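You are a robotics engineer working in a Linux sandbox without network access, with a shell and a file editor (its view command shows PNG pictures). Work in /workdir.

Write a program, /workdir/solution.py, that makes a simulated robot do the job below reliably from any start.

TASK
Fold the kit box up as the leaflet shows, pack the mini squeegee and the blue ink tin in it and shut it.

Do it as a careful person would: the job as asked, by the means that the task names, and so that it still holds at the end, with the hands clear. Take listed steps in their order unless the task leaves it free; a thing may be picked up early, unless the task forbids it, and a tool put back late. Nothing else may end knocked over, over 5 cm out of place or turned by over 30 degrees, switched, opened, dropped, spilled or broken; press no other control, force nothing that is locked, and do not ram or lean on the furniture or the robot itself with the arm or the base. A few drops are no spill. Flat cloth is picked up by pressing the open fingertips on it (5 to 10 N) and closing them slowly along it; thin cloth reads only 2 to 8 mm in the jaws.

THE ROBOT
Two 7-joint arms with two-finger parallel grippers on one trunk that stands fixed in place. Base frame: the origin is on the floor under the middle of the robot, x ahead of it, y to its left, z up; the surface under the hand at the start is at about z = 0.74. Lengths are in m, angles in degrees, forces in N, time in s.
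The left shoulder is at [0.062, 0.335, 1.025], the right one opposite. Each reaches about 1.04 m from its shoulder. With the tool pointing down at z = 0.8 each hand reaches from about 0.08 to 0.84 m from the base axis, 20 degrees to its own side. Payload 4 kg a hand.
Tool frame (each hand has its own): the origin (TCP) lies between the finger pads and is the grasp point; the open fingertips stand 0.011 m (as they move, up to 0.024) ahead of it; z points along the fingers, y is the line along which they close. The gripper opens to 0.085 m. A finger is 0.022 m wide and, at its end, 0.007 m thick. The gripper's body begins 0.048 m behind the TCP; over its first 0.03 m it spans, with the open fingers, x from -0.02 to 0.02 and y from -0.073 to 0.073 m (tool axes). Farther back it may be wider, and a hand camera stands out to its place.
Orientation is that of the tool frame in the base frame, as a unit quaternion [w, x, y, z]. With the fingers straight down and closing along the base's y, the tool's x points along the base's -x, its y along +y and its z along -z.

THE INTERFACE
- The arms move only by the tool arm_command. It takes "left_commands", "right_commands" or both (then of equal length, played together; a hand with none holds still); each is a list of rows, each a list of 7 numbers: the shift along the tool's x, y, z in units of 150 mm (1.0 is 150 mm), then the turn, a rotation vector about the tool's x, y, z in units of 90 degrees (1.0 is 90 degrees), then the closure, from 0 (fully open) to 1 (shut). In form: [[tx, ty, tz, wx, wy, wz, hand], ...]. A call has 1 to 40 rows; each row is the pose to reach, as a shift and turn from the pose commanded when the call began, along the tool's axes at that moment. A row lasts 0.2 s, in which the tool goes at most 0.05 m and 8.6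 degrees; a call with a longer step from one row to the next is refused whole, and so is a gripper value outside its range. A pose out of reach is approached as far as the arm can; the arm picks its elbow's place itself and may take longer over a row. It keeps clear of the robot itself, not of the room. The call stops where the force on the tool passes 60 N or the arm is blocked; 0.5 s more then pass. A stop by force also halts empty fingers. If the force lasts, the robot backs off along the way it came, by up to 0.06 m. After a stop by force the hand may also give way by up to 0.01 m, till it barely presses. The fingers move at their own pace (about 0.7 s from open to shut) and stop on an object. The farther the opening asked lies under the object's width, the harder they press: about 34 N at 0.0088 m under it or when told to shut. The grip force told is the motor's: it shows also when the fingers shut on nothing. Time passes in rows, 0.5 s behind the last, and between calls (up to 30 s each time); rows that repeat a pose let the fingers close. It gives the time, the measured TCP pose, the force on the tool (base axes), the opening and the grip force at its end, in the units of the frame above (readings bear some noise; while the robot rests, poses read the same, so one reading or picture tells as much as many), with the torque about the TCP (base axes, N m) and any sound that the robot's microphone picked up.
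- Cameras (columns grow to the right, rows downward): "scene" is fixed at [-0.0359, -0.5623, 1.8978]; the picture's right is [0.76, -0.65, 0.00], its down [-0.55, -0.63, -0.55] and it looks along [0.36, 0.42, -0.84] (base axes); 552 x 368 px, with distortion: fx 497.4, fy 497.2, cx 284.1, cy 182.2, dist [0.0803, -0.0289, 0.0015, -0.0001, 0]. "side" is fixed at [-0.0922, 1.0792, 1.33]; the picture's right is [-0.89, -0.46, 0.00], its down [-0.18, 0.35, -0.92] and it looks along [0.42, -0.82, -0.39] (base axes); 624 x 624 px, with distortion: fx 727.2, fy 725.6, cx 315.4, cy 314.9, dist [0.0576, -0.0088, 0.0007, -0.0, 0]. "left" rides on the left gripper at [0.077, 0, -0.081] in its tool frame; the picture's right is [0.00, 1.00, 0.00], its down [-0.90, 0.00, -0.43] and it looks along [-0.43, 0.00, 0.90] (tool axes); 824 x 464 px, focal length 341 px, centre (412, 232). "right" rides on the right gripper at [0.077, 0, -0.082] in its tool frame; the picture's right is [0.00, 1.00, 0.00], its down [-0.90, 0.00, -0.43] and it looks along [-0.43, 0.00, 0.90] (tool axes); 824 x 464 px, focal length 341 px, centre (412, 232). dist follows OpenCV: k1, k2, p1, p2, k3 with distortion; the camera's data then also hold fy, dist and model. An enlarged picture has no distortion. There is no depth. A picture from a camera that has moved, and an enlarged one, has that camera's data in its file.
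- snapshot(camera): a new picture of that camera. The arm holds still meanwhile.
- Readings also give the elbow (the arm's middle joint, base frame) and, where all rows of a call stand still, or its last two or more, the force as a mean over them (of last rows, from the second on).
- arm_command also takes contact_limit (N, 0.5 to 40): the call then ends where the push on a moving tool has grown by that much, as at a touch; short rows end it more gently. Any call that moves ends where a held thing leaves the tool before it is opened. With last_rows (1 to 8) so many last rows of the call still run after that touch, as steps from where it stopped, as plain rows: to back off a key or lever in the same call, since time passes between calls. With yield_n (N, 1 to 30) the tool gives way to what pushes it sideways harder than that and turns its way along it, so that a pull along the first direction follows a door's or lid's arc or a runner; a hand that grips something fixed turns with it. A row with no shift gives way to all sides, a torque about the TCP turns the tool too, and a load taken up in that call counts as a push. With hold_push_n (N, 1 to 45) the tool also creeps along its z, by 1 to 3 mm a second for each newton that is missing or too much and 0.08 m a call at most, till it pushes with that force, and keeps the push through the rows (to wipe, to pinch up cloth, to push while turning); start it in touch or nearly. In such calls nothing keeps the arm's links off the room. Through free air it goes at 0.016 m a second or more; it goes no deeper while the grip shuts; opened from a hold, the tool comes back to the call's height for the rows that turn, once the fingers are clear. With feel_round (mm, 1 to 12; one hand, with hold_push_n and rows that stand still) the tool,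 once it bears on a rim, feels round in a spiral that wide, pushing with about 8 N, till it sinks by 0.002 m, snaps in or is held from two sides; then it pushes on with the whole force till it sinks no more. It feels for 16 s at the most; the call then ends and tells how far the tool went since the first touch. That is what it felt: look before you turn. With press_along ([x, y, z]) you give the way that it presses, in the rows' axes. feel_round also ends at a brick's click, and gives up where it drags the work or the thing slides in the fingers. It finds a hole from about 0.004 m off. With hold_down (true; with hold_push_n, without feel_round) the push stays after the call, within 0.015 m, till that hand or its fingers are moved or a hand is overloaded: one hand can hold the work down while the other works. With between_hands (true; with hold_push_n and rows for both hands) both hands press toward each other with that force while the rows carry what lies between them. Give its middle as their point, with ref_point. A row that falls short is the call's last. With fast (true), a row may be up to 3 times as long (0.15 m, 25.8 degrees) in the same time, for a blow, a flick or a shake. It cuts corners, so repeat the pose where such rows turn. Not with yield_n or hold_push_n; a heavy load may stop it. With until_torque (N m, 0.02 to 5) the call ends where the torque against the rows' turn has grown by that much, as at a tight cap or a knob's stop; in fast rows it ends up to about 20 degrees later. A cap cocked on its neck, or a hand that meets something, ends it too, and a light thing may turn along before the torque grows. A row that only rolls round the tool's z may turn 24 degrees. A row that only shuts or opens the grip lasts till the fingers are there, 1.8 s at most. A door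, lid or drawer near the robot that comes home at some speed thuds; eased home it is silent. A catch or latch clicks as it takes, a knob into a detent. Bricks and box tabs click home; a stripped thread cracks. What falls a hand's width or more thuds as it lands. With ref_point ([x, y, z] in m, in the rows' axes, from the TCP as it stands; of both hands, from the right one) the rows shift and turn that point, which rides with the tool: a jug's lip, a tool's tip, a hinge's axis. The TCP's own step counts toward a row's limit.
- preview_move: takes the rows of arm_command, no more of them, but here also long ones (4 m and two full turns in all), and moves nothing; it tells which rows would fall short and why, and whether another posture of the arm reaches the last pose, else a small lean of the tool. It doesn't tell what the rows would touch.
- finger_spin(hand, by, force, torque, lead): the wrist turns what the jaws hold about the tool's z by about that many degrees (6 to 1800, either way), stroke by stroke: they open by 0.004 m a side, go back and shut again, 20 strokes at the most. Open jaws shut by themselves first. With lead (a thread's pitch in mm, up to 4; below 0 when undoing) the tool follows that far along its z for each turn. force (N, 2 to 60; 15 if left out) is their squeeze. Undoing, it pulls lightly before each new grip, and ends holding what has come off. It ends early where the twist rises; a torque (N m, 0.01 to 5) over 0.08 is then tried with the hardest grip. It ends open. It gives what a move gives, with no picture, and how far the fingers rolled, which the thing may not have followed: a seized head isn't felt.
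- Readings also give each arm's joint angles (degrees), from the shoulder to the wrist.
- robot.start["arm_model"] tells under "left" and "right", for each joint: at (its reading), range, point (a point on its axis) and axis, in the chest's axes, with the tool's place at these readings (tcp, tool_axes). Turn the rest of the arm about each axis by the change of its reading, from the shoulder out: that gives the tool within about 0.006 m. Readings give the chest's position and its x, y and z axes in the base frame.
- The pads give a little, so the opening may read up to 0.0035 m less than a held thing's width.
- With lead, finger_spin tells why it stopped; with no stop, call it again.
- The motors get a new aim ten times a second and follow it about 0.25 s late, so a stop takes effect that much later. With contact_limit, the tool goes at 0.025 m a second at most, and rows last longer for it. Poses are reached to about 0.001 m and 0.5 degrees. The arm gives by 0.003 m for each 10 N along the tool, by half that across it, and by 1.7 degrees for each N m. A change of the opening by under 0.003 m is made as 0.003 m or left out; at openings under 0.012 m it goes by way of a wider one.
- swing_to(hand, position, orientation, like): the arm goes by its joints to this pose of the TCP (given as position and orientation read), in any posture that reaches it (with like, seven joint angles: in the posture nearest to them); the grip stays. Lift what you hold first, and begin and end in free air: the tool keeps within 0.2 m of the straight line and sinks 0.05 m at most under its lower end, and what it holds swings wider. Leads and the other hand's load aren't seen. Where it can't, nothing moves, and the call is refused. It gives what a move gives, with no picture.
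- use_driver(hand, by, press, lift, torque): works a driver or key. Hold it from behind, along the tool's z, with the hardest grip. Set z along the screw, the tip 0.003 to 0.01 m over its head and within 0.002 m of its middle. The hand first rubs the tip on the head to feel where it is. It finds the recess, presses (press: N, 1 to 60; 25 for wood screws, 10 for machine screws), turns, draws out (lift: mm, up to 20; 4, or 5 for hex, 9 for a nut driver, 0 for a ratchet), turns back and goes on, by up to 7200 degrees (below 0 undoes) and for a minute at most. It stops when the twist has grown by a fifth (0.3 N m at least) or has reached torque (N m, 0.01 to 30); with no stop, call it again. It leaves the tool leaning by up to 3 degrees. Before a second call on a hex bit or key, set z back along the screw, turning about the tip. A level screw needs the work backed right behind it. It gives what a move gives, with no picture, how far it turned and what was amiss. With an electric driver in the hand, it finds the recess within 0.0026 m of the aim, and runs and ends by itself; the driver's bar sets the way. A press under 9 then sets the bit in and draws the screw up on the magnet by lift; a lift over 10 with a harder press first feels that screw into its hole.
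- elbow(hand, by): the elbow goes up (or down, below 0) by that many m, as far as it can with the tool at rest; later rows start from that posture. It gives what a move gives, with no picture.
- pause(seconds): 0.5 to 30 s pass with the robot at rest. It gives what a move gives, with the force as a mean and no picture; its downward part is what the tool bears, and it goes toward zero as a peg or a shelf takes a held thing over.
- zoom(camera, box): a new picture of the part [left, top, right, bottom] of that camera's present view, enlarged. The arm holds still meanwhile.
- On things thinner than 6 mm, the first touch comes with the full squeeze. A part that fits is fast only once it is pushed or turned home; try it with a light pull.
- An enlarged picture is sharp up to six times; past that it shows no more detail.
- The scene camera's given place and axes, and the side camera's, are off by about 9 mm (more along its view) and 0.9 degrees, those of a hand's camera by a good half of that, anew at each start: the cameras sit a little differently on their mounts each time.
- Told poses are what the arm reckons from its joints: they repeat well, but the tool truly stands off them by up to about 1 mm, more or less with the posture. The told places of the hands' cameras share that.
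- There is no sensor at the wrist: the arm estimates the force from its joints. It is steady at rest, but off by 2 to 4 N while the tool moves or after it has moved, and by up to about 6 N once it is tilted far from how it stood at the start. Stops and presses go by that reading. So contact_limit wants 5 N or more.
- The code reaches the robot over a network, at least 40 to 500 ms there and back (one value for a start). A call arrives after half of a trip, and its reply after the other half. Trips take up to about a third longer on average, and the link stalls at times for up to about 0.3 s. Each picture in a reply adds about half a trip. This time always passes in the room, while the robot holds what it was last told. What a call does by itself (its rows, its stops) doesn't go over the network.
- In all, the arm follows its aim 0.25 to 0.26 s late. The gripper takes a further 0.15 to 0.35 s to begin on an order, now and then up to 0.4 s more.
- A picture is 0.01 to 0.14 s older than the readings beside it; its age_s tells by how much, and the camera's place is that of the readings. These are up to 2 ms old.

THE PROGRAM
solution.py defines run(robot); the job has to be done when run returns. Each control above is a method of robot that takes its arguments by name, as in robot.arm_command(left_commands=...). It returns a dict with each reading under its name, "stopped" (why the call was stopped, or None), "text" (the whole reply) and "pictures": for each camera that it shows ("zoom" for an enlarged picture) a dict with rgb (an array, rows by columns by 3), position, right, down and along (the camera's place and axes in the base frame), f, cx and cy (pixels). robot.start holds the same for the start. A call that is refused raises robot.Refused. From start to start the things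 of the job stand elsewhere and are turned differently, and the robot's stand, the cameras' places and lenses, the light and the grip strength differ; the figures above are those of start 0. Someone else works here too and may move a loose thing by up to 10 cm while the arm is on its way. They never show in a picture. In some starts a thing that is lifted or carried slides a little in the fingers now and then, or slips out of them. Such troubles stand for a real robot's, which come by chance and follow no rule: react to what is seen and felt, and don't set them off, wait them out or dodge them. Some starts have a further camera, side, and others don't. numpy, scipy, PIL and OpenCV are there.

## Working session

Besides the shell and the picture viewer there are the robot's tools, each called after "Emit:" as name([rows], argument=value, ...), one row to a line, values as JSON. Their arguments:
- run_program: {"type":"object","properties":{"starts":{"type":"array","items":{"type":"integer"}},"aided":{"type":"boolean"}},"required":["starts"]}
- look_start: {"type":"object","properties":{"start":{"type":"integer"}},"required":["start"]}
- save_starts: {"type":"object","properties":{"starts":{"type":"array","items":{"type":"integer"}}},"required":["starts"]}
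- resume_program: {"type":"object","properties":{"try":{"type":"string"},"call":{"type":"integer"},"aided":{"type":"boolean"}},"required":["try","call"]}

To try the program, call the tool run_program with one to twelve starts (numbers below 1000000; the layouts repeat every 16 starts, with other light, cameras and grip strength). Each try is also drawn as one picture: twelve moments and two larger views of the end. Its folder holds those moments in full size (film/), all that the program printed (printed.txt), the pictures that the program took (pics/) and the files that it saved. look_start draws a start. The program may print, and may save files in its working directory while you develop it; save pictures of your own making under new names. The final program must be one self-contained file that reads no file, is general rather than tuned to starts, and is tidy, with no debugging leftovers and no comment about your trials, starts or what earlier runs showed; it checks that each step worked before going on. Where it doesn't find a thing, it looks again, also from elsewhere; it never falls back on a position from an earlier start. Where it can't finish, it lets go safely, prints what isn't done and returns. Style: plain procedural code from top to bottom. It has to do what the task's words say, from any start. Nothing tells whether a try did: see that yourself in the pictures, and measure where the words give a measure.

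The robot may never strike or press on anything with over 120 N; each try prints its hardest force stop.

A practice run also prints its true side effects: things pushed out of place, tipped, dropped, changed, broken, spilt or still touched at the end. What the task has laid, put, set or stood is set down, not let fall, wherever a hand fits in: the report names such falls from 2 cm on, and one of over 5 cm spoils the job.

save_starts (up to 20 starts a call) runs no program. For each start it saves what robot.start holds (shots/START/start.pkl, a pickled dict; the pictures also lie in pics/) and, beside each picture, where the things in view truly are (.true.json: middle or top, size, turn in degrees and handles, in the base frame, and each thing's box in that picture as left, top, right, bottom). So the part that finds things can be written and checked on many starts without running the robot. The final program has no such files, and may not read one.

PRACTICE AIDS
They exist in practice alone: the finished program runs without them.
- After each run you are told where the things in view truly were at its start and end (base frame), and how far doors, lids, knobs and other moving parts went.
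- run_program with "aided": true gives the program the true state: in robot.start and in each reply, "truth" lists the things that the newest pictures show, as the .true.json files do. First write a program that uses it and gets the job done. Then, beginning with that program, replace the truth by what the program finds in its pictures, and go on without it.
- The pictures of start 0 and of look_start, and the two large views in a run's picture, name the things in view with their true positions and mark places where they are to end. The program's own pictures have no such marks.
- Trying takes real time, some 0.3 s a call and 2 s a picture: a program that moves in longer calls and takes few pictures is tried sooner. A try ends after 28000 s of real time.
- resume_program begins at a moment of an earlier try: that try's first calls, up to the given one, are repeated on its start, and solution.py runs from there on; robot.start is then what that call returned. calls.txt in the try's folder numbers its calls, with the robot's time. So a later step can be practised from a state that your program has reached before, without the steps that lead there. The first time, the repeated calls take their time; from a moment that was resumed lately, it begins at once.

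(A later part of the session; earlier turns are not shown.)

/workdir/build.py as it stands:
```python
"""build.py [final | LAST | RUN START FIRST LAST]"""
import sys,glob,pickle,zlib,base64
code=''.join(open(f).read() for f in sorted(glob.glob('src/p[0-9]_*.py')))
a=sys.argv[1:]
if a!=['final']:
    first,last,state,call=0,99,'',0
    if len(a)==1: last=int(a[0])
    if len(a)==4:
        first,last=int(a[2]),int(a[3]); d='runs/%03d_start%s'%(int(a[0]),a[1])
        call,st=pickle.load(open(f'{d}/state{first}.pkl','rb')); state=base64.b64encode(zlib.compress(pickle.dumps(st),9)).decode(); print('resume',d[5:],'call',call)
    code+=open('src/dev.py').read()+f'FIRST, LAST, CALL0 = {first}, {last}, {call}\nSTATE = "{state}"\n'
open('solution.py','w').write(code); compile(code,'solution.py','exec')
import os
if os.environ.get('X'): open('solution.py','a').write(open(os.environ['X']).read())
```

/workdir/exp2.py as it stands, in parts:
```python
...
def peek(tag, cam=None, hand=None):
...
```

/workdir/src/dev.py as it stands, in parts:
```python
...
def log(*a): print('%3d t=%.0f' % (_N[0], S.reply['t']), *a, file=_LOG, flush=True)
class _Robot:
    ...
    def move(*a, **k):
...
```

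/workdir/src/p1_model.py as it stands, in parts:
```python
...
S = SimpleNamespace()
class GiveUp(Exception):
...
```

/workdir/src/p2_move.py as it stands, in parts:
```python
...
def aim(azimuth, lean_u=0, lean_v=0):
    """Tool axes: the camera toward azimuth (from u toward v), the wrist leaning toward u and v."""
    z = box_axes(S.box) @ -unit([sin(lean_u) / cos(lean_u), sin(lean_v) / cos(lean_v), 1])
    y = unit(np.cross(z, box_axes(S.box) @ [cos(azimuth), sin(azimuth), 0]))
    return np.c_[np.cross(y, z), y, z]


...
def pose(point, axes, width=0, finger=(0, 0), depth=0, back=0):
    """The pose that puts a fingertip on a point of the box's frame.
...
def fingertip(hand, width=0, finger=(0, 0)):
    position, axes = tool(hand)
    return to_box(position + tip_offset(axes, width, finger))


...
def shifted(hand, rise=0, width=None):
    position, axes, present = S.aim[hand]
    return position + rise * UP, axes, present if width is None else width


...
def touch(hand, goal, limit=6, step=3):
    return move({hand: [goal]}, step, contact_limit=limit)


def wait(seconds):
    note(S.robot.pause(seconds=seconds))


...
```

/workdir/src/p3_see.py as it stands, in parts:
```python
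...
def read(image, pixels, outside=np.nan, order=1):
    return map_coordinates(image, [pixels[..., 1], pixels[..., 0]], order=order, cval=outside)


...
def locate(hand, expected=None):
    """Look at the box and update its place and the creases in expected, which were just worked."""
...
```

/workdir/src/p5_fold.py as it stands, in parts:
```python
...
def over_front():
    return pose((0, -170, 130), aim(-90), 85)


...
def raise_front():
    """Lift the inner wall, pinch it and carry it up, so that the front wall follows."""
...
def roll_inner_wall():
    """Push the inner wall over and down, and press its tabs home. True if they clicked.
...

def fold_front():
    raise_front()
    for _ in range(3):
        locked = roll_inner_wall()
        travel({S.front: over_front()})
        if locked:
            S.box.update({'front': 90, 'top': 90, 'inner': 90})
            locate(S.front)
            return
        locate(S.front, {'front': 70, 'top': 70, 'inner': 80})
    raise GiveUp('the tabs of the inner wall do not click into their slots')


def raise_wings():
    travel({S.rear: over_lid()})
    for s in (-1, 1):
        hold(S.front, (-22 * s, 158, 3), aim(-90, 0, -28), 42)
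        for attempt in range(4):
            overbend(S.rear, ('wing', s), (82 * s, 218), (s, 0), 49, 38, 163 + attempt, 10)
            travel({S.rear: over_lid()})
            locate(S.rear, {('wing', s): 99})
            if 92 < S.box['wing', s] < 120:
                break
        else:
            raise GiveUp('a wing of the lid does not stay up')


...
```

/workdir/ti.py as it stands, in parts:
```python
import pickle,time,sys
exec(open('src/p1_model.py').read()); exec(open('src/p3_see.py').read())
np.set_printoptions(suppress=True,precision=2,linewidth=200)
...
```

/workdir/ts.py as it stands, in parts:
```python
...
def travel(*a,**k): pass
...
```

Emit:
run_program(starts=[10,7,14,1,0,2], aided=true)

```text
start 10: the program ran to its end; ended at 698 s after 307 calls; force stops 0; side effects: none; picture: runs/046_start10/film.png
truly, at the start (base frame, m): kit box middle [0.485, 0.151, 0.741], turned 5.0 degrees; mini squeegee middle [0.617, -0.245, 0.748], turned 107.0 degrees; kit box inside top [0.485, 0.152, 0.743], turned 5.0 degrees; blue ink tin middle [0.493, -0.103, 0.748], turned -163.0 degrees; kit box back wall middle [0.477, 0.251, 0.741], turned to -0.0 degrees (shut 90.0, open 0.0); kit box right side middle [0.601, 0.161, 0.741], turned to -0.0 degrees (shut 90.0, open 0.0); kit box right back ear middle [0.592, 0.258, 0.741], turned to 0.0 degrees (shut 90.0, open 0.0); kit box front wall middle [0.494, 0.05, 0.741], turned to -0.0 degrees (shut 90.0, open 0.0); kit box left side middle [0.37, 0.141, 0.741], turned to -0.0 degrees (shut 90.0, open 0.0); kit box left back ear middle [0.362, 0.238, 0.741], turned to 0.0 degrees (shut 90.0, open 0.0); kit box lid middle [0.468, 0.346, 0.741], turned to 0.0 degrees (shut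 90.0, open 0.0); kit box inner wall middle [0.5, -0.014, 0.741], turned to -0.0 degrees (shut 90.0, open 0.0); kit box right front ear middle [0.609, 0.063, 0.741], turned to -0.0 degrees (shut 90.0, open 0.0); kit box right lid wing middle [0.571, 0.358, 0.741], turned to 0.0 degrees (shut 90.0, open 0.0); kit box wall top middle [0.497, 0.018, 0.741], turned to -0.0 degrees (shut 90.0, open 0.0); kit box left front ear middle [0.379, 0.043, 0.741], turned to -0.0 degrees (shut 90.0, open 0.0)
truly, at the end (base frame, m): kit box middle [0.506, 0.012, 0.741], turned 1.0 degrees; mini squeegee middle [0.51, 0.046, 0.751], turned -179.0 degrees; kit box inside top [0.506, 0.014, 0.743], turned 1.0 degrees; blue ink tin middle [0.509, -0.004, 0.751], turned -112.0 degrees; box leaflet middle [0.828, 0.29, 0.873], turned -82.0 degrees; kit box back wall middle [0.505, 0.085, 0.771], turned to 87.9 degrees (shut 90.0, open 0.0); kit box left back ear middle [0.448, 0.08, 0.771], turned to 89.5 degrees (shut 90.0, open 0.0); kit box right back ear middle [0.563, 0.082, 0.771], turned to 89.5 degrees (shut 90.0, open 0.0); kit box wall top middle [0.508, -0.056, 0.8], turned to 79.9 degrees (shut 90.0, open 0.0); kit box front wall middle [0.508, -0.059, 0.771], turned to 89.6 degrees (shut 90.0, open 0.0); kit box left front ear middle [0.45, -0.057, 0.771], turned to 89.6 degrees (shut 90.0, open 0.0); kit box inner wall middle [0.508, -0.053, 0.772], turned to 99.6 degrees (shut 90.0, open 0.0); kit box lid flap middle [0.507, -0.048, 0.774], turned to 87.0 degrees (shut 90.0, open 0.0); kit box right front ear middle [0.565, -0.055, 0.771], turned to 89.6 degrees (shut 90.0, open 0.0); kit box lid middle [0.506, 0.019, 0.799], turned to 92.5 degrees (shut 90.0, open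 0.0)
truly, parts that move: kit box back wall turns from 90 (shut) to 0 (open) degrees: -0 at the start, -0.2 to 90.4 on the way, 87.9 at the end; kit box right side turns from 90 (shut) to 0 (open) degrees: -0 at the start, -0 to 154.9 on the way, 89.4 at the end; kit box right back ear turns from 90 (shut) to 0 (open) degrees: 0 at the start, -58.4 to 144.9 on the way, 89.5 at the end; kit box front wall turns from 90 (shut) to 0 (open) degrees: -0 at the start, -0.1 to 90.5 on the way, 89.6 at the end; kit box left side turns from 90 (shut) to 0 (open) degrees: -0 at the start, -0 to 152.2 on the way, 89.4 at the end; kit box left back ear turns from 90 (shut) to 0 (open) degrees: 0 at the start, -49.4 to 146.2 on the way, 89.5 at the end; kit box lid turns from 90 (shut) to 0 (open) degrees: 0 at the start, -0.3 to 92.6 on the way, 92.5 at the end; kit box inner wall turns from 90 (shut) to 0 (open) degrees: -0 at the start, -2.5 to 100.7 on the way, 99.6 at the end
solution.py:541: RuntimeWarning: overflow encountered in multiply
  return 4 * cv2.distanceTransform(np.uint8(~cells), cv2.DIST_L2, 5)
The box is folded, packed and shut.

start 7: the program ran to its end; ended at 743 s after 323 calls; force stops 0; side effects: none; picture: runs/046_start7/film.png
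truly, at the start (base frame, m): kit box middle [0.442, 0.199, 0.741], turned -20.0 degrees; mini squeegee middle [0.554, -0.023, 0.748], turned 13.0 degrees; kit box inside top [0.442, 0.2, 0.743], turned -20.0 degrees; blue ink tin middle [0.343, -0.042, 0.748], turned -138.0 degrees; kit box inner wall middle [0.385, 0.044, 0.741], turned to -0.0 degrees (shut 90.0, open 0.0); kit box right front ear middle [0.517, 0.067, 0.741], turned to -0.0 degrees (shut 90.0, open 0.0); kit box wall top middle [0.396, 0.074, 0.741], turned to -0.0 degrees (shut 90.0, open 0.0); kit box lid middle [0.51, 0.383, 0.741], turned to -0.0 degrees (shut 90.0, open 0.0); kit box left lid wing middle [0.414, 0.422, 0.741], turned to 0.0 degrees (shut 90.0, open 0.0); kit box lid flap middle [0.541, 0.468, 0.741], turned to -0.0 degrees (shut 90.0, open 0.0); kit box front wall middle [0.407, 0.104, 0.741], turned to -0.0 degrees (shut 90.0, open 0.0); kit box back wall middle [0.477, 0.293, 0.741], turned to -0.0 degrees (shut 90.0, open 0.0); kit box left back ear middle [0.367, 0.33, 0.741], turned to 0.0 degrees (shut 90.0, open 0.0); kit box right lid wing middle [0.608, 0.35, 0.741], turned to 0.0 degrees (shut 90.0, open 0.0); kit box right back ear middle [0.584, 0.25, 0.741], turned to 0.0 degrees (shut 90.0, open 0.0); kit box right side middle [0.55, 0.159, 0.741], turned to -0.0 degrees (shut 90.0, open 0.0)
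truly, at the end (base frame, m): kit box middle [0.47, 0.013, 0.741], turned -1.0 degrees; mini squeegee middle [0.474, 0.044, 0.751], turned -2.0 degrees; kit box inside top [0.47, 0.015, 0.743], turned -1.0 degrees; blue ink tin middle [0.471, -0.008, 0.751], turned -86.0 degrees; kit box back wall middle [0.472, 0.086, 0.771], turned to 87.9 degrees (shut 90.0, open 0.0); kit box right back ear middle [0.529, 0.081, 0.771], turned to 89.5 degrees (shut 90.0, open 0.0); kit box left back ear middle [0.415, 0.083, 0.771], turned to 89.5 degrees (shut 90.0, open 0.0); kit box wall top middle [0.469, -0.055, 0.8], turned to 86.5 degrees (shut 90.0, open 0.0); kit box front wall middle [0.469, -0.058, 0.771], turned to 89.5 degrees (shut 90.0, open 0.0); lid middle [0.88, -0.4, 0.821], turned -85.0 degrees; kit box right front ear middle [0.526, -0.056, 0.771], turned to 89.6 degrees (shut 90.0, open 0.0); kit box inner wall middle [0.469, -0.052, 0.771], turned to 93.2 degrees (shut 90.0, open 0.0); kit box lid flap middle [0.469, -0.047, 0.774], turned to 86.7 degrees (shut 90.0, open 0.0); kit box left front ear middle [0.412, -0.054, 0.771], turned to 89.6 degrees (shut 90.0, open 0.0); kit box lid middle [0.471, 0.02, 0.799], turned to 92.7 degrees (shut 90.0, open 0.0); empty teal ink tub middle [0.88, -0.4, 0.781], turned -85.0 degrees
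truly, parts that move: kit box inner wall turns from 90 (shut) to 0 (open) degrees: -0 at the start, -2 to 99.4 on the way, 93.2 at the end; kit box right front ear turns from 90 (shut) to 0 (open) degrees: -0 at the start, -72.8 to 145.9 on the way, 89.6 at the end; kit box wall top turns from 90 (shut) to 0 (open) degrees: -0 at the start, -0.5 to 97.1 on the way, 86.5 at the end; kit box lid turns from 90 (shut) to 0 (open) degrees: -0 at the start, -0.4 to 92.8 on the way, 92.7 at the end; kit box left lid wing turns from 90 (shut) to 0 (open) degrees: 0 at the start, 0 to 167.9 on the way, 99.5 at the end; kit box lid flap turns from 90 (shut) to 0 (open) degrees: -0 at the start, -0 to 115.1 on the way, 86.7 at the end; kit box front wall turns from 90 (shut) to 0 (open) degrees: -0 at the start, -0.2 to 90.5 on the way, 89.5 at the end; kit box back wall turns from 90 (shut) to 0 (open) degrees: -0 at the start, -0.2 to 90.4 on the way, 87.9 at the end
solution.py:541: RuntimeWarning: overflow encountered in multiply
  return 4 * cv2.distanceTransform(np.uint8(~cells), cv2.DIST_L2, 5)
The box is folded, packed and shut.

start 14: the program ran to its end; ended at 726 s after 317 calls; force stops 0; side effects: none; picture: runs/046_start14/film.png
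truly, at the start (base frame, m): kit box middle [0.389, 0.216, 0.741], turned 8.0 degrees; mini squeegee middle [0.394, -0.076, 0.748], turned -23.0 degrees; kit box inside top [0.389, 0.217, 0.743], turned 8.0 degrees; blue ink tin middle [0.508, -0.169, 0.748], turned -140.0 degrees; kit box right side middle [0.504, 0.232, 0.741], turned to -0.0 degrees (shut 90.0, open 0.0); kit box right back ear middle [0.49, 0.328, 0.741], turned to 0.0 degrees (shut 90.0, open 0.0); kit box right front ear middle [0.517, 0.135, 0.741], turned to -0.0 degrees (shut 90.0, open 0.0); kit box back wall middle [0.375, 0.315, 0.741], turned to -0.0 degrees (shut 90.0, open 0.0); kit box front wall middle [0.403, 0.116, 0.741], turned to -0.0 degrees (shut 90.0, open 0.0); box leaflet middle [0.73, 0.311, 0.873], turned -87.0 degrees; kit box wall top middle [0.408, 0.084, 0.741], turned to -0.0 degrees (shut 90.0, open 0.0); kit box inner wall middle [0.412, 0.052, 0.741], turned to -0.0 degrees (shut 90.0, open 0.0); kit box right lid wing middle [0.464, 0.428, 0.741], turned to 0.0 degrees (shut 90.0, open 0.0); kit box left side middle [0.275, 0.199, 0.741], turned to -0.0 degrees (shut 90.0, open 0.0); kit box lid middle [0.362, 0.41, 0.741], turned to -0.0 degrees (shut 90.0, open 0.0); kit box left back ear middle [0.261, 0.296, 0.741], turned to 0.0 degrees (shut 90.0, open 0.0)
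truly, at the end (base frame, m): kit box middle [0.44, 0.009, 0.741], turned 1.0 degrees; mini squeegee middle [0.442, 0.036, 0.751], turned 1.0 degrees; kit box inside top [0.44, 0.01, 0.743], turned 1.0 degrees; blue ink tin middle [0.442, -0.017, 0.751], turned -84.0 degrees; box leaflet middle [0.73, 0.311, 0.873], turned -87.0 degrees; lid middle [0.83, -0.4, 0.821], turned -85.0 degrees; empty teal ink tub middle [0.83, -0.4, 0.781], turned -85.0 degrees; kit box back wall middle [0.439, 0.081, 0.771], turned to 87.9 degrees (shut 90.0, open 0.0); kit box right back ear middle [0.496, 0.078, 0.771], turned to 89.5 degrees (shut 90.0, open 0.0); kit box wall top middle [0.441, -0.06, 0.8], turned to 87.3 degrees (shut 90.0, open 0.0); kit box left back ear middle [0.382, 0.076, 0.771], turned to 89.5 degrees (shut 90.0, open 0.0); kit box front wall middle [0.441, -0.063, 0.771], turned to 89.5 degrees (shut 90.0, open 0.0); kit box right front ear middle [0.498, -0.059, 0.771], turned to 89.6 degrees (shut 90.0, open 0.0); kit box inner wall middle [0.441, -0.056, 0.771], turned to 92.3 degrees (shut 90.0, open 0.0); kit box lid flap middle [0.441, -0.052, 0.774], turned to 86.9 degrees (shut 90.0, open 0.0); kit box left front ear middle [0.384, -0.06, 0.771], turned to 89.6 degrees (shut 90.0, open 0.0)
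truly, parts that move: kit box right side turns from 90 (shut) to 0 (open) degrees: -0 at the start, -0 to 157.9 on the way, 90 at the end; kit box right back ear turns from 90 (shut) to 0 (open) degrees: 0 at the start, -68.2 to 145.6 on the way, 89.5 at the end; kit box right front ear turns from 90 (shut) to 0 (open) degrees: -0 at the start, -68.3 to 146.5 on the way, 89.6 at the end; kit box back wall turns from 90 (shut) to 0 (open) degrees: -0 at the start, -0.2 to 90.4 on the way, 87.9 at the end; kit box front wall turns from 90 (shut) to 0 (open) degrees: -0 at the start, -0.1 to 90.5 on the way, 89.5 at the end; kit box wall top turns from 90 (shut) to 0 (open) degrees: -0 at the start, -0.2 to 98.2 on the way, 87.3 at the end; kit box inner wall turns from 90 (shut) to 0 (open) degrees: -0 at the start, -5.9 to 99 on the way, 92.3 at the end; kit box right lid wing turns from 90 (shut) to 0 (open) degrees: 0 at the start, 0 to 167.6 on the way, 99.4 at the end
solution.py:541: RuntimeWarning: overflow encountered in multiply
  return 4 * cv2.distanceTransform(np.uint8(~cells), cv2.DIST_L2, 5)
The box is folded, packed and shut.

start 1: the program ran to its end; ended at 34 s after 16 calls; force stops 0; side effects: none; picture: runs/046_start1/film.png
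truly, at the start (base frame, m): kit box middle [0.473, 0.141, 0.741], turned -177.0 degrees; mini squeegee middle [0.422, -0.268, 0.748], turned -22.0 degrees; kit box inside top [0.473, 0.14, 0.743], turned -177.0 degrees; blue ink tin middle [0.354, -0.185, 0.748], turned 89.0 degrees; kit box front wall middle [0.468, 0.242, 0.741], turned to -0.0 degrees (shut 90.0, open 0.0); kit box wall top middle [0.467, 0.274, 0.741], turned to -0.0 degrees (shut 90.0, open 0.0); kit box left front ear middle [0.584, 0.244, 0.741], turned to -0.0 degrees (shut 90.0, open 0.0); kit box inner wall middle [0.465, 0.306, 0.741], turned to -0.0 degrees (shut 90.0, open 0.0); kit box left side middle [0.588, 0.147, 0.741], turned to -0.0 degrees (shut 90.0, open 0.0); kit box right front ear middle [0.353, 0.234, 0.741], turned to -0.0 degrees (shut 90.0, open 0.0); kit box lid flap middle [0.486, -0.145, 0.741], turned to -0.0 degrees (shut 90.0, open 0.0); kit box right side middle [0.357, 0.136, 0.741], turned to -0.0 degrees (shut 90.0, open 0.0); box leaflet middle [0.727, 0.074, 0.873], turned -89.0 degrees; kit box back wall middle [0.477, 0.041, 0.741], turned to -0.0 degrees (shut 90.0, open 0.0); kit box right lid wing middle [0.378, -0.063, 0.741], turned to 0.0 degrees (shut 90.0, open 0.0); kit box left back ear middle [0.593, 0.049, 0.741], turned to 0.0 degrees (shut 90.0, open 0.0)
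truly, at the end (base frame, m): kit box middle [0.473, 0.141, 0.741], turned -177.0 degrees; mini squeegee middle [0.422, -0.268, 0.748], turned -22.0 degrees; kit box inside top [0.473, 0.14, 0.743], turned -177.0 degrees; blue ink tin middle [0.354, -0.185, 0.748], turned 89.0 degrees; kit box inner wall middle [0.465, 0.306, 0.741], turned to -0.0 degrees (shut 90.0, open 0.0); kit box wall top middle [0.467, 0.274, 0.741], turned to -0.0 degrees (shut 90.0, open 0.0); kit box front wall middle [0.468, 0.242, 0.741], turned to -0.0 degrees (shut 90.0, open 0.0); kit box left front ear middle [0.584, 0.244, 0.741], turned to -0.0 degrees (shut 90.0, open 0.0); kit box right front ear middle [0.353, 0.234, 0.741], turned to -0.0 degrees (shut 90.0, open 0.0); lid middle [0.78, -0.5, 0.821], turned -85.0 degrees; empty teal ink tub middle [0.78, -0.5, 0.781], turned -85.0 degrees; kit box lid flap middle [0.486, -0.145, 0.741], turned to -0.0 degrees (shut 90.0, open 0.0); kit box left side middle [0.588, 0.147, 0.741], turned to -0.0 degrees (shut 90.0, open 0.0); kit box right side middle [0.357, 0.136, 0.741], turned to -0.0 degrees (shut 90.0, open 0.0); kit box lid middle [0.482, -0.055, 0.741], turned to 0.0 degrees (shut 90.0, open 0.0); kit box right lid wing middle [0.378, -0.063, 0.741], turned to 0.0 degrees (shut 90.0, open 0.0)
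truly, parts that move: kit box front wall turns from 90 (shut) to 0 (open) degrees: -0 at the start, -0 to -0 on the way, -0 at the end; kit box wall top turns from 90 (shut) to 0 (open) degrees: -0 at the start, -0 to -0 on the way, -0 at the end; kit box left front ear turns from 90 (shut) to 0 (open) degrees: -0 at the start, -0 to -0 on the way, -0 at the end; kit box inner wall turns from 90 (shut) to 0 (open) degrees: -0 at the start, -0 to -0 on the way, -0 at the end; kit box left side turns from 90 (shut) to 0 (open) degrees: -0 at the start, -0 to -0 on the way, -0 at the end; kit box right front ear turns from 90 (shut) to 0 (open) degrees: -0 at the start, -0 to -0 on the way, -0 at the end; kit box lid flap turns from 90 (shut) to 0 (open) degrees: -0 at the start, -0 to -0 on the way, -0 at the end; kit box right side turns from 90 (shut) to 0 (open) degrees: -0 at the start, -0 to -0 on the way, -0 at the end
solution.py:541: RuntimeWarning: overflow encountered in multiply
  return 4 * cv2.distanceTransform(np.uint8(~cells), cv2.DIST_L2, 5)
Stopped: NaN is not a number from 0 to 1. Not done: finding the things and making room; raising the sides; folding the ears in; locking the front wall; raising the wings; raising the flap; packing the squeegee and the tin; shutting the lid.

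start 0: the program ran to its end; ended at 786 s after 313 calls; force stops 0; side effects: none; picture: runs/046_start0/film.png
truly, at the start (base frame, m): kit box middle [0.533, 0.029, 0.741], turned 16.0 degrees; mini squeegee middle [0.346, -0.211, 0.748], turned 32.0 degrees; kit box inside top [0.533, 0.031, 0.743], turned 16.0 degrees; blue ink tin middle [0.478, -0.256, 0.748], turned 96.0 degrees; kit box left back ear middle [0.395, 0.092, 0.741], turned to 0.0 degrees (shut 90.0, open 0.0); kit box back wall middle [0.505, 0.126, 0.741], turned to -0.0 degrees (shut 90.0, open 0.0); kit box left front ear middle [0.449, -0.096, 0.741], turned to -0.0 degrees (shut 90.0, open 0.0); kit box left side middle [0.422, -0.002, 0.741], turned to -0.0 degrees (shut 90.0, open 0.0); kit box inner wall middle [0.578, -0.129, 0.741], turned to -0.0 degrees (shut 90.0, open 0.0); kit box left lid wing middle [0.379, 0.193, 0.741], turned to 0.0 degrees (shut 90.0, open 0.0); kit box lid middle [0.479, 0.218, 0.741], turned to 0.0 degrees (shut 90.0, open 0.0); kit box wall top middle [0.569, -0.099, 0.741], turned to -0.0 degrees (shut 90.0, open 0.0); kit box front wall middle [0.561, -0.068, 0.741], turned to -0.0 degrees (shut 90.0, open 0.0); kit box right back ear middle [0.617, 0.155, 0.741], turned to 0.0 degrees (shut 90.0, open 0.0); kit box right side middle [0.644, 0.061, 0.741], turned to -0.0 degrees (shut 90.0, open 0.0); kit box right lid wing middle [0.578, 0.25, 0.741], turned to 0.0 degrees (shut 90.0, open 0.0)
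truly, at the end (base frame, m): kit box middle [0.483, 0.005, 0.741], turned 2.0 degrees; mini squeegee middle [0.487, 0.037, 0.751], turned 2.0 degrees; kit box inside top [0.483, 0.007, 0.743], turned 2.0 degrees; blue ink tin middle [0.487, -0.014, 0.751], turned 172.0 degrees; kit box back wall middle [0.481, 0.078, 0.771], turned to 87.9 degrees (shut 90.0, open 0.0); box leaflet middle [0.797, 0.209, 0.873], turned -85.0 degrees; kit box wall top middle [0.485, -0.063, 0.8], turned to 87.5 degrees (shut 90.0, open 0.0); kit box right back ear middle [0.538, 0.076, 0.771], turned to 89.5 degrees (shut 90.0, open 0.0); kit box left back ear middle [0.424, 0.072, 0.771], turned to 89.5 degrees (shut 90.0, open 0.0); kit box front wall middle [0.486, -0.066, 0.771], turned to 89.5 degrees (shut 90.0, open 0.0); kit box left front ear middle [0.428, -0.065, 0.771], turned to 89.6 degrees (shut 90.0, open 0.0); kit box inner wall middle [0.485, -0.059, 0.771], turned to 92.2 degrees (shut 90.0, open 0.0); kit box lid flap middle [0.485, -0.055, 0.773], turned to 86.6 degrees (shut 90.0, open 0.0); kit box right front ear middle [0.543, -0.061, 0.771], turned to 89.6 degrees (shut 90.0, open 0.0); lid middle [0.88, -0.5, 0.821], turned -85.0 degrees
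truly, parts that move: kit box left back ear turns from 90 (shut) to 0 (open) degrees: 0 at the start, -68 to 147.9 on the way, 89.5 at the end; kit box back wall turns from 90 (shut) to 0 (open) degrees: -0 at the start, -0.2 to 90.4 on the way, 87.9 at the end; kit box left front ear turns from 90 (shut) to 0 (open) degrees: -0 at the start, -68.1 to 147.2 on the way, 89.6 at the end; kit box left side turns from 90 (shut) to 0 (open) degrees: -0 at the start, -0 to 157.8 on the way, 89.9 at the end; kit box inner wall turns from 90 (shut) to 0 (open) degrees: -0 at the start, -2.2 to 99.8 on the way, 92.2 at the end; kit box left lid wing turns from 90 (shut) to 0 (open) degrees: 0 at the start, 0 to 166.1 on the way, 98.5 at the end; kit box lid turns from 90 (shut) to 0 (open) degrees: 0 at the start, -0.4 to 92.9 on the way, 92.8 at the end; kit box wall top turns from 90 (shut) to 0 (open) degrees: -0 at the start, -0.3 to 97.6 on the way, 87.5 at the end
solution.py:541: RuntimeWarning: overflow encountered in multiply
  return 4 * cv2.distanceTransform(np.uint8(~cells), cv2.DIST_L2, 5)
The box is folded, packed and shut.

start 2: the program ran to its end; ended at 38 s after 16 calls; force stops 0; side effects: none; picture: runs/046_start2/film.png
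truly, at the start (base frame, m): kit box middle [0.395, 0.1, 0.741], turned 6.0 degrees; mini squeegee middle [0.452, -0.26, 0.748], turned 22.0 degrees; kit box inside top [0.394, 0.102, 0.743], turned 6.0 degrees; blue ink tin middle [0.511, -0.167, 0.748], turned -175.0 degrees; kit box right side middle [0.51, 0.111, 0.741], turned to -0.0 degrees (shut 90.0, open 0.0); kit box front wall middle [0.405, 0.0, 0.741], turned to -0.0 degrees (shut 90.0, open 0.0); kit box right front ear middle [0.519, 0.014, 0.741], turned to -0.0 degrees (shut 90.0, open 0.0); kit box wall top middle [0.408, -0.033, 0.741], turned to -0.0 degrees (shut 90.0, open 0.0); kit box right back ear middle [0.5, 0.208, 0.741], turned to 0.0 degrees (shut 90.0, open 0.0); kit box back wall middle [0.385, 0.2, 0.741], turned to -0.0 degrees (shut 90.0, open 0.0); kit box inner wall middle [0.411, -0.064, 0.741], turned to -0.0 degrees (shut 90.0, open 0.0); kit box left side middle [0.28, 0.089, 0.741], turned to -0.0 degrees (shut 90.0, open 0.0); kit box left front ear middle [0.289, -0.009, 0.741], turned to -0.0 degrees (shut 90.0, open 0.0); kit box left back ear middle [0.27, 0.186, 0.741], turned to 0.0 degrees (shut 90.0, open 0.0); kit box lid middle [0.375, 0.295, 0.741], turned to -0.0 degrees (shut 90.0, open 0.0); kit box right lid wing middle [0.478, 0.309, 0.741], turned to 0.0 degrees (shut 90.0, open 0.0)
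truly, at the end (base frame, m): kit box middle [0.395, 0.1, 0.741], turned 6.0 degrees; mini squeegee middle [0.452, -0.26, 0.748], turned 22.0 degrees; kit box inside top [0.394, 0.102, 0.743], turned 6.0 degrees; blue ink tin middle [0.511, -0.167, 0.748], turned -175.0 degrees; kit box lid flap middle [0.367, 0.386, 0.741], turned to -0.0 degrees (shut 90.0, open 0.0); kit box right lid wing middle [0.478, 0.309, 0.741], turned to 0.0 degrees (shut 90.0, open 0.0); kit box lid middle [0.375, 0.295, 0.741], turned to -0.0 degrees (shut 90.0, open 0.0); kit box right back ear middle [0.5, 0.208, 0.741], turned to 0.0 degrees (shut 90.0, open 0.0); kit box back wall middle [0.385, 0.2, 0.741], turned to -0.0 degrees (shut 90.0, open 0.0); kit box left lid wing middle [0.272, 0.288, 0.741], turned to 0.0 degrees (shut 90.0, open 0.0); kit box right side middle [0.51, 0.111, 0.741], turned to -0.0 degrees (shut 90.0, open 0.0); kit box left back ear middle [0.27, 0.186, 0.741], turned to 0.0 degrees (shut 90.0, open 0.0); lid middle [0.88, -0.4, 0.821], turned -85.0 degrees; box leaflet middle [0.844, 0.225, 0.873], turned -87.0 degrees; kit box inner wall middle [0.411, -0.064, 0.741], turned to -0.0 degrees (shut 90.0, open 0.0); empty teal ink tub middle [0.88, -0.4, 0.781], turned -85.0 degrees
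truly, parts that move: kit box right side turns from 90 (shut) to 0 (open) degrees: -0 at the start, -0 to -0 on the way, -0 at the end; kit box front wall turns from 90 (shut) to 0 (open) degrees: -0 at the start, -0 to -0 on the way, -0 at the end; kit box right front ear turns from 90 (shut) to 0 (open) degrees: -0 at the start, -0 to -0 on the way, -0 at the end; kit box wall top turns from 90 (shut) to 0 (open) degrees: -0 at the start, -0 to -0 on the way, -0 at the end; kit box right back ear turns from 90 (shut) to 0 (open) degrees: 0 at the start, 0 to 0 on the way, 0 at the end; kit box back wall turns from 90 (shut) to 0 (open) degrees: -0 at the start, -0 to -0 on the way, -0 at the end; kit box inner wall turns from 90 (shut) to 0 (open) degrees: -0 at the start, -0 to -0 on the way, -0 at the end; kit box left side turns from 90 (shut) to 0 (open) degrees: -0 at the start, -0 to -0 on the way, -0 at the end
solution.py:541: RuntimeWarning: overflow encountered in multiply
  return 4 * cv2.distanceTransform(np.uint8(~cells), cv2.DIST_L2, 5)
Stopped: NaN is not a number from 0 to 1. Not done: finding the things and making room; raising the sides; folding the ears in; locking the front wall; raising the wings; raising the flap; packing the squeegee and the tin; shutting the lid.
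```

```bash
cd /workdir && python3 - <<'E'
p='src/p3_see.py'; s=open(p).read()
s=s.replace("return 4 * cv2.distanceTransform(np.uint8(~cells), cv2.DIST_L2, 5)","return 4 * np.minimum(cv2.distanceTransform(np.uint8(~cells), cv2.DIST_L2, 5), 250)")
open(p,'w').write(s)
E
for s in 10 7 14 0; do echo == $s; grep -i "roll_inner\|fold_front\|END\|inspect" runs/046_start$s/log.txt | cut -c1-230; grep roll_inner runs/046_start$s/moves.txt | cut -c1-130 | tail -n +4; done
```

```text
== 10
138 t=318 STEP 3 fold_front
164 t=378 >> roll_inner_wall:1015 fold_front:1031 ['heard: click, click']
175 t=396 fold_front   103/0 (505.6 7.5 0.1) err 0.0 1.2 -0.3 front=91/90 top=90/79 inner=90/100 s-=91/89 e+-=82/90
303 t=684 inspect_lid  264/0 (509.2 10.5 0.8) err 2.9 -1.9 -0.3 front=90/90 top=86/80 back=86/88 lid=91/92 flap=88/87 s-=84/89 e-+=82/90 e++=81/90
307 t=698 END clicks 2
162 376.2 roll_inner_wall:1010 fold_front:1031 right [  0.5 -57.9  54.1] [0.9 0.2 5.7] 31.2 [ 47  50  17  80  -4  58 -32] 
163 377.9 roll_inner_wall:1012 fold_front:1031 right [  1.  -61.7  53.2] [-1.  -2.7  7.1] 23.6 [ 46  50  17  82  -4  56 -32] 
164 384.9 roll_inner_wall:1015 fold_front:1031 right [  1.1 -68.6  49.9] [ 2.7 -2.7  1.5] 9.6 [ 38  45  11  90 -11  46 -22] 
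165 385.7 roll_inner_wall:1017 fold_front:1031 right [  1.1 -68.7  49.9] [ 2.5 -2.1  5.1] 9.6 [ 38  45  11  90 -11  46 -22] 
166 386.5 roll_inner_wall:1017 fold_front:1031 right [  1.1 -68.7  49.9] [ 0.4 -2.9  9.2] 9.6 [ 38  45  11  90 -11  46 -22] 
167 387.2 roll_inner_wall:1017 fold_front:1031 right [  1.1 -68.6  49.9] [-1.5 -4.1 15.6] 9.6 [ 38  45  11  90 -11  46 -22] 
168 388.0 roll_inner_wall:1017 fold_front:1031 right [  1.1 -68.6  49.8] [-2.7 -4.9 22.2] 9.6 [ 38  45  11  90 -11  46 -22] 
169 388.8 roll_inner_wall:1017 fold_front:1031 right [  1.1 -68.5  49.8] [-4.2 -5.8 25.8] 9.6 [ 38  45  11  90 -11  46 -22] 
170 389.5 roll_inner_wall:1017 fold_front:1031 right [  1.4 -68.5  48.6] [-5.6 -6.7 30.2] 9.6 [ 38  46  11  90 -11  45 -22] 
171 390.7 roll_inner_wall:1020 fold_front:1031 right [  1.5 -68.6  48.5] [ 3.6 -2.3  1.5] 9.6 [ 38  45  11  90 -11  45 -22] 
172 392.1 roll_inner_wall:1023 fold_front:1031 right [  0.5 -67.4  51.1] [0.3 0.5 0. ] 34.4 [ 38  45  11  90 -11  46 -22] 
173 393.0 roll_inner_wall:1024 fold_front:1031 right [  0.5 -68.  121.4] [ 0.1  1.  -1.3] 34.4 [ 38  39  12  87  -9  55 -23] 
== 7
144 t=331 STEP 3 fold_front
171 t=393 >> roll_inner_wall:1015 fold_front:1031 ['heard: click, click']
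181 t=410 fold_front   65/0 (471.8 9.7 -1.7) err 0.6 0.0 -0.1 front=87/90 top=90/81 inner=90/98 e--=85/90 e+-=85/90
319 t=730 inspect_lid  277/0 (470.4 13.1 -1.1) err 0.1 -0.2 0.0 front=90/90 top=87/86 inner=90/93 back=87/88 lid=91/93 flap=88/87 s-=84/90 e--=85/90 e++=81/90
323 t=743 END clicks 2
168 388.1 roll_inner_wall:1010 fold_front:1031 right [  0.  -59.2  59.3] [ 3.4 -1.1  0.6] 30.8 [ 42  41  15  99 -22  41 -15] stopp
169 390.9 roll_inner_wall:1010 fold_front:1031 right [  0.2 -58.4  55.6] [-0.6 -0.9  6.3] 31.2 [ 54  49  25  86 -11  56 -30] 
170 392.6 roll_inner_wall:1012 fold_front:1031 right [  0.7 -62.   54.7] [-2.  -4.2  7.6] 20.4 [ 53  48  24  89 -12  53 -29] 
171 399.6 roll_inner_wall:1015 fold_front:1031 right [  0.6 -68.1  51.5] [ 2.4  1.3 -0.1] 9.6 [ 45  43  18  97 -18  43 -19] 
172 400.4 roll_inner_wall:1017 fold_front:1031 right [  0.6 -68.1  51.5] [ 0.4 -0.2  5.2] 9.6 [ 45  43  18  96 -18  44 -19] 
173 401.1 roll_inner_wall:1017 fold_front:1031 right [  0.6 -68.   51.4] [-0.1 -1.2  9.7] 9.6 [ 45  43  18  96 -18  44 -19] 
174 401.9 roll_inner_wall:1017 fold_front:1031 right [  0.6 -68.   51.4] [-1.9 -2.1 18.2] 9.6 [ 45  43  18  96 -18  44 -19] 
175 402.7 roll_inner_wall:1017 fold_front:1031 right [  0.7 -67.9  51.4] [-3.3 -3.3 21.6] 9.6 [ 45  43  18  96 -18  43 -19] 
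176 403.5 roll_inner_wall:1017 fold_front:1031 right [  0.7 -67.8  51.3] [-5.3 -4.5 29.5] 9.6 [ 45  43  18  96 -18  43 -19] 
177 404.7 roll_inner_wall:1020 fold_front:1031 right [  0.7 -68.   51.4] [ 2.1  0.6 -0.1] 9.6 [ 45  43  18  97 -18  43 -19] 
178 406.0 roll_inner_wall:1023 fold_front:1031 right [  0.3 -68.1  51.7] [ 0.  -0.4  0.4] 34.4 [ 45  43  18  97 -18  43 -19] 
179 407.0 roll_inner_wall:1024 fold_front:1031 right [  0.1 -68.9 121.8] [-0.2 -0.5  0.3] 34.4 [ 46  36  20  94 -15  53 -22] 
== 14
140 t=330 STEP 3 fold_front
167 t=394 >> roll_inner_wall:1015 fold_front:1031 ['heard: click, click']
177 t=413 fold_front   51/1 (441.1 2.1 0.3) err 0.8 -3.3 -0.1 front=95/90 top=90/82 inner=90/98
313 t=713 inspect_lid  275/0 (439.1 6.5 0.7) err -0.8 -2.3 0.0 front=91/90 top=86/87 inner=90/92 back=86/88 lid=92/92 flap=88/87 s-=85/90 e-+=82/90 e++=81/90
317 t=726 END clicks 2
164 390.4 roll_inner_wall:1010 fold_front:1031 right [  0.9 -60.   60.8] [ 0.7 -1.1  1.2] 30.8 [ 44  39  17 103 -23  39 -13] stopp
165 392.8 roll_inner_wall:1010 fold_front:1031 right [  0.5 -58.   56.2] [0.8 0.7 7.2] 30.8 [ 58  46  27  93 -12  52 -28] 
166 394.0 roll_inner_wall:1012 fold_front:1031 right [  0.5 -62.1  53.8] [-0.6 -2.6  6.8] 23.6 [ 57  46  26  94 -13  51 -27] 
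167 400.8 roll_inner_wall:1015 fold_front:1031 right [  0.9 -69.1  51.4] [ 3.6 -0.7  0.5] 9.5 [ 48  41  20 102 -20  40 -17] 
168 401.6 roll_inner_wall:1017 fold_front:1031 right [  0.8 -69.1  51.4] [ 2.4 -1.8  7.7] 9.5 [ 48  41  20 102 -20  40 -17] 
169 402.4 roll_inner_wall:1017 fold_front:1031 right [  0.8 -69.1  51.3] [ 0.8 -3.  13.7] 9.5 [ 48  41  20 102 -20  40 -17] 
170 403.2 roll_inner_wall:1017 fold_front:1031 right [  0.8 -69.   51.3] [-0.  -3.8 17.6] 9.5 [ 48  41  20 102 -20  40 -17] 
171 404.1 roll_inner_wall:1017 fold_front:1031 right [  0.9 -69.   51.3] [-1.8 -5.  25.6] 9.5 [ 48  41  20 102 -20  40 -17] 
172 404.9 roll_inner_wall:1017 fold_front:1031 right [  0.9 -68.9  51.2] [-3.2 -5.8 29.4] 9.5 [ 48  41  20 102 -20  41 -17] 
173 406.1 roll_inner_wall:1020 fold_front:1031 right [  0.9 -69.   51.3] [ 2.9 -1.6  2.9] 9.5 [ 48  41  20 102 -20  40 -17] 
174 407.7 roll_inner_wall:1023 fold_front:1031 right [ -0.  -68.4  50.5] [-1.1  1.1 -0.3] 34.6 [ 48  41  20 102 -20  41 -17] 
175 408.9 roll_inner_wall:1024 fold_front:1031 right [ -0.5 -68.6 121.7] [-0.3  0.6 -1.3] 34.6 [ 50  34  22  99 -16  50 -20] 
== 0
136 t=343 STEP 3 fold_front
162 t=408 >> roll_inner_wall:1015 fold_front:1031 ['heard: click, click']
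172 t=428 fold_front   106/0 (485.8 2.1 1.8) err 1.2 0.5 -0.1 front=90/90 top=90/81 inner=90/99 e--=83/90
309 t=772 inspect_lid  278/0 (483.3 4.1 1.5) err -0.0 -1.3 -0.4 front=91/90 top=87/88 inner=90/92 back=86/88 lid=92/93 flap=88/87 s-=84/90 e--=86/90 e-+=82/90 e++=81/90
313 t=786 END clicks 2
160 406.4 roll_inner_wall:1010 fold_front:1031 right [ -0.1 -58.2  55.3] [-1.  -1.1  5.3] 30.7 [ 52  49  23  86  -9  55 -27] 
161 408.3 roll_inner_wall:1012 fold_front:1031 right [  0.2 -62.5  53.3] [-1.5 -5.   6.2] 22.4 [ 50  48  22  88 -10  53 -26] 
162 415.5 roll_inner_wall:1015 fold_front:1031 right [  0.7 -69.2  50.8] [ 2.9 -0.7 -0.7] 9.6 [ 41  44  16  95 -17  44 -16] 
163 416.4 roll_inner_wall:1017 fold_front:1031 right [  0.6 -69.1  50.7] [ 1.1 -1.7  5. ] 9.6 [ 42  44  16  95 -16  43 -16] 
164 417.4 roll_inner_wall:1017 fold_front:1031 right [  0.6 -69.1  50.7] [-1.6 -2.6  9.5] 9.6 [ 42  44  16  95 -16  43 -16] 
165 418.3 roll_inner_wall:1017 fold_front:1031 right [  0.5 -69.1  50.7] [-2.3 -4.2 17.4] 9.6 [ 42  44  16  95 -16  43 -16] 
166 419.2 roll_inner_wall:1017 fold_front:1031 right [  0.6 -69.1  50.6] [-4.8 -4.8 21. ] 9.6 [ 42  44  16  95 -16  43 -16] 
167 420.2 roll_inner_wall:1017 fold_front:1031 right [  0.6 -69.1  50.6] [-4.6 -6.4 27.3] 9.6 [ 42  44  16  95 -16  43 -16] 
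168 421.5 roll_inner_wall:1020 fold_front:1031 right [  0.6 -69.1  50.6] [ 2.8 -1.7 -2. ] 9.6 [ 42  44  16  95 -16  43 -16] 
169 423.2 roll_inner_wall:1023 fold_front:1031 right [ -0.2 -68.1  52. ] [-0.5 -0.3 -0.8] 34.3 [ 41  44  16  94 -16  44 -16] 
170 424.6 roll_inner_wall:1024 fold_front:1031 right [  0.1 -69.  122.1] [-0.2 -0.8 -1. ] 34.3 [ 42  37  18  91 -14  54 -18] 
```

```bash
cd /workdir && python3 - <<'E'
p='src/p5_fold.py'; s=open(p).read()
s=s.replace('''def fold_front():
    raise_front()
    for _ in range(3):
        locked = roll_inner_wall()
        travel({S.front: over_front()})
        if locked:
            S.box.update({'front': 90, 'top': 90, 'inner': 90})
            locate(S.front)
            return
        locate(S.front, {'front': 70, 'top': 70, 'inner': 80})
''','''def seat_tabs():
    """Press on the wall's top with the shut fingertips, so that the tabs sink to their full depth."""
    for u in (-45, 45):
        travel({S.front: pose((u, -67, 72), aim(0))}, 72)
        touch(S.front, pose((u, -67, 48), aim(0)), 25, 3)


def fold_front():
    raise_front()
    for _ in range(3):
        locked = roll_inner_wall()
        if locked:
            S.box.update({'front': 90, 'top': 90, 'inner': 90})
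            seat_tabs()
        travel({S.front: over_front()})
        if locked:
            locate(S.front)
            return
        locate(S.front, {'front': 70, 'top': 70, 'inner': 80})
''')
open(p,'w').write(s)
E
cat > tmp/e3.py <<'E'
def go():
    S.pressing = {S.rear}; S.load = None
    S.box.update({'front': 90, 'top': 90, 'inner': 90})
    peek('before', 'scene')
    for u in (0, -45, 45):
        travel({S.front: pose((u, -67, 72), aim(0))}, 72)
        touch(S.front, pose((u, -67, 48), aim(0)), 25, 3)
        log(fingertip(S.front))
        peek('pressed', 'scene')
        move({S.front: [shifted(S.front, 20)]})
        wait(2)
        peek('free', 'scene')
    travel({S.front: over_front()})
    locate(S.front)
E
python3 exp2.py 46 10 173 tmp/e3.py
```

```text
046_start10 173
```

Emit:
resume_program(try="046_start10", call=173, aided=true)

```text
start 10: the program ran to its end; ended at 420 s after 21 calls; force stops 0; side effects: kit is still touched; picture: runs/047_start10/film.png
truly, at the start (base frame, m): kit box middle [0.485, 0.151, 0.741], turned 5.0 degrees; mini squeegee middle [0.617, -0.245, 0.748], turned 107.0 degrees; kit box inside top [0.485, 0.152, 0.743], turned 5.0 degrees; blue ink tin middle [0.493, -0.103, 0.748], turned -163.0 degrees; kit box back wall middle [0.477, 0.251, 0.741], turned to -0.0 degrees (shut 90.0, open 0.0); kit box right side middle [0.601, 0.161, 0.741], turned to -0.0 degrees (shut 90.0, open 0.0); kit box right back ear middle [0.592, 0.258, 0.741], turned to 0.0 degrees (shut 90.0, open 0.0); kit box front wall middle [0.494, 0.05, 0.741], turned to -0.0 degrees (shut 90.0, open 0.0); kit box left side middle [0.37, 0.141, 0.741], turned to -0.0 degrees (shut 90.0, open 0.0); kit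 box left back ear middle [0.362, 0.238, 0.741], turned to 0.0 degrees (shut 90.0, open 0.0); kit box lid middle [0.468, 0.346, 0.741], turned to 0.0 degrees (shut 90.0, open 0.0); kit box inner wall middle [0.5, -0.014, 0.741], turned to -0.0 degrees (shut 90.0, open 0.0); kit box right front ear middle [0.609, 0.063, 0.741], turned to -0.0 degrees (shut 90.0, open 0.0); kit box right lid wing middle [0.571, 0.358, 0.741], turned to 0.0 degrees (shut 90.0, open 0.0); kit box wall top middle [0.497, 0.018, 0.741], turned to -0.0 degrees (shut 90.0, open 0.0); kit box left front ear middle [0.379, 0.043, 0.741], turned to -0.0 degrees (shut 90.0, open 0.0)
truly, at the end (base frame, m): kit box middle [0.506, 0.006, 0.741], turned 0.0 degrees; mini squeegee middle [0.636, -0.26, 0.748], turned -173.0 degrees; kit box inside top [0.506, 0.008, 0.743], turned 0.0 degrees; blue ink tin middle [0.495, -0.256, 0.748], turned 172.0 degrees; kit box back wall middle [0.505, 0.107, 0.742], turned to 0.3 degrees (shut 90.0, open 0.0); kit box right back ear middle [0.563, 0.077, 0.771], turned to 85.7 degrees (shut 90.0, open 0.0); kit box left back ear middle [0.448, 0.076, 0.771], turned to 86.6 degrees (shut 90.0, open 0.0); kit box right side middle [0.593, 0.007, 0.771], turned to 89.3 degrees (shut 90.0, open 0.0); kit box left side middle [0.419, 0.006, 0.771], turned to 89.4 degrees (shut 90.0, open 0.0); kit box inner wall middle [0.506, -0.058, 0.771], turned to 91.4 degrees (shut 90.0, open 0.0); kit box front wall middle [0.506, -0.066, 0.771], turned to 89.5 degrees (shut 90.0, open 0.0); kit box wall top middle [0.506, -0.062, 0.8], turned to 87.9 degrees (shut 90.0, open 0.0); kit box right front ear middle [0.564, -0.062, 0.771], turned to 89.6 degrees (shut 90.0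, open 0.0); kit box left front ear middle [0.449, -0.062, 0.771], turned to 89.6 degrees (shut 90.0, open 0.0); kit box lid middle [0.504, 0.203, 0.742], turned to -0.3 degrees (shut 90.0, open 0.0); kit box right lid wing middle [0.608, 0.207, 0.742], turned to 0.2 degrees (shut 90.0, open 0.0)
truly, parts that move: kit box back wall turns from 90 (shut) to 0 (open) degrees: -0 at the start, -0 to 1.3 on the way, 0.3 at the end; kit box right side turns from 90 (shut) to 0 (open) degrees: -0 at the start, -0 to 154.9 on the way, 89.3 at the end; kit box right back ear turns from 90 (shut) to 0 (open) degrees: 0 at the start, -58.4 to 144.9 on the way, 85.7 at the end; kit box front wall turns from 90 (shut) to 0 (open) degrees: -0 at the start, -0.1 to 90.5 on the way, 89.5 at the end; kit box left side turns from 90 (shut) to 0 (open) degrees: -0 at the start, -0 to 152.2 on the way, 89.4 at the end; kit box left back ear turns from 90 (shut) to 0 (open) degrees: 0 at the start, -49.4 to 146.2 on the way, 86.6 at the end; kit box lid turns from 90 (shut) to 0 (open) degrees: 0 at the start, -0.3 to 0 on the way, -0.3 at the end; kit box inner wall turns from 90 (shut) to 0 (open) degrees: -0 at the start, -2.5 to 100.7 on the way, 91.4 at the end
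The box is folded, packed and shut.
```

```bash
cd /workdir && cat runs/047_start10/log.txt | cut -c1-200; cut -c1-150 runs/047_start10/moves.txt
```

```text
174 t=393 before     front=90 top=79 inner=100 w=34.4/0N [ 0.1  1.  -1.3] clicks 0 box [ 0.9 -0.7  1. ] 0.0
176 t=397 [  0.6 -65.9  61.2]
177 t=397 pressed    front=90 top=88 inner=92 w=0.0/18N [-1.1  1.5  1.2] clicks 0 box [ 1.9 -0.7  1. ] 0.0
180 t=401 free       front=90 top=88 inner=92 w=0.0/18N [-0.3  0.1  0. ] clicks 0 box [ 1.9 -0.7  1. ] 0.0
182 t=405 [-45.6 -68.1  61.3]
183 t=405 pressed    front=90 top=88 inner=92 w=0.0/18N [-1.1 -0.5  0.8] clicks 0 box [ 1.9 -0.7  1. ] 0.0
186 t=408 free       front=90 top=88 inner=92 w=0.0/18N [ 0.1 -0.2 -1.5] clicks 0 box [ 1.9 -0.7  1. ] 0.0
188 t=413 [ 45.  -66.3  61. ]
189 t=413 pressed    front=90 top=88 inner=91 w=0.0/12N [-6.4 -3.5 20.3] clicks 0 box [ 1.9 -0.7  1. ] 0.0
192 t=416 free       front=90 top=88 inner=91 w=0.0/18N [ 0.5  0.5 -1.3] clicks 0 box [ 1.9 -0.7  1. ] 0.0
194 t=420 go           108/2 (505.5 7.1 0.2) err -0.1 0.8 -0.2 front=92/90 top=90/88 inner=90/91 s-=91/89 e--=84/90 e-+=93/87 s+=88/89 e+-=82/90 e++=85/86
194 t=420 END clicks 0
175 394.7 travel:307 _go:1371 right [  0.4 -66.7  94.3] [ 1.7  1.  -0.4] 0.0 [ 38  41  12  88 -10  52 -23] 
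176 397.2 touch:253 _go:1371 right [  0.6 -65.9  84.7] [-1.1  1.5  1.2] 0.0 [ 38  42  11  88 -10  50 -23] stopped in row 8 (right hand): the force on 
178 398.0 _go:1371 right [  0.2 -67.5 104.1] [-0.1  0.3 -0.4] 0.0 [ 38  40  12  88  -9  53 -23] 
181 402.3 travel:307 _go:1371 right [-45.4 -68.   95.3] [ 0.6 -0.2 -1.8] 0.0 [ 41  37  11  97  -9  47 -25] 
182 404.7 touch:253 _go:1371 right [-45.5 -68.   84.8] [-1.1 -0.5  0.8] 0.0 [ 41  38  11  97  -9  46 -25] stopped in row 8 (right hand): the force on 
184 405.6 _go:1371 right [-45.4 -68.3 104.2] [ 0.1 -0.3 -1.5] 0.0 [ 41  36  11  96  -9  49 -25] 
187 410.6 travel:307 _go:1371 right [ 44.9 -67.9  95.6] [ 0.4 -0.6 -1.9] 0.0 [ 35  46  11  79  -9  57 -21] 
188 412.8 touch:253 _go:1371 right [ 45.  -66.3  84.5] [-6.4 -3.5 20.3] 0.0 [ 34  46  10  79  -9  55 -21] 
190 413.7 _go:1371 right [ 44.2 -67.4  92. ] [ 0.4  0.4 -1.2] 0.0 [ 34  46  10  79  -9  56 -21] 
193 419.9 travel:307 _go:1371 right [  -0.2 -170.1  140.5] [ 0.3 -0.6  1. ] 85.2 [ 43  35  35  96 -24  56 -89] 
```

```bash
cd /workdir && python3 - <<'E'
p='src/p5_fold.py'; s=open(p).read()
a=s.index('def seat_tabs'); b=s.index('def raise_wings')
s=s[:a]+'''def fold_front():
    """Raise the front wall, roll the inner wall in, and press on the top to seat the tabs fully."""
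    raise_front()
    for _ in range(3):
        if roll_inner_wall():
            break
        travel({S.front: over_front()})
        locate(S.front, {'front': 70, 'top': 70, 'inner': 80})
    else:
        raise GiveUp('the tabs of the inner wall do not click into their slots')
    S.box.update({'front': 90, 'top': 90, 'inner': 90})
    travel({S.front: pose((0, -67, 72), aim(0))}, 72)
    touch(S.front, pose((0, -67, 48), aim(0)), 25)
    travel({S.front: over_front()})
    locate(S.front)


'''+s[b:]
open(p,'w').write(s)
E
python3 build.py 99
```

```text
(no output)
```

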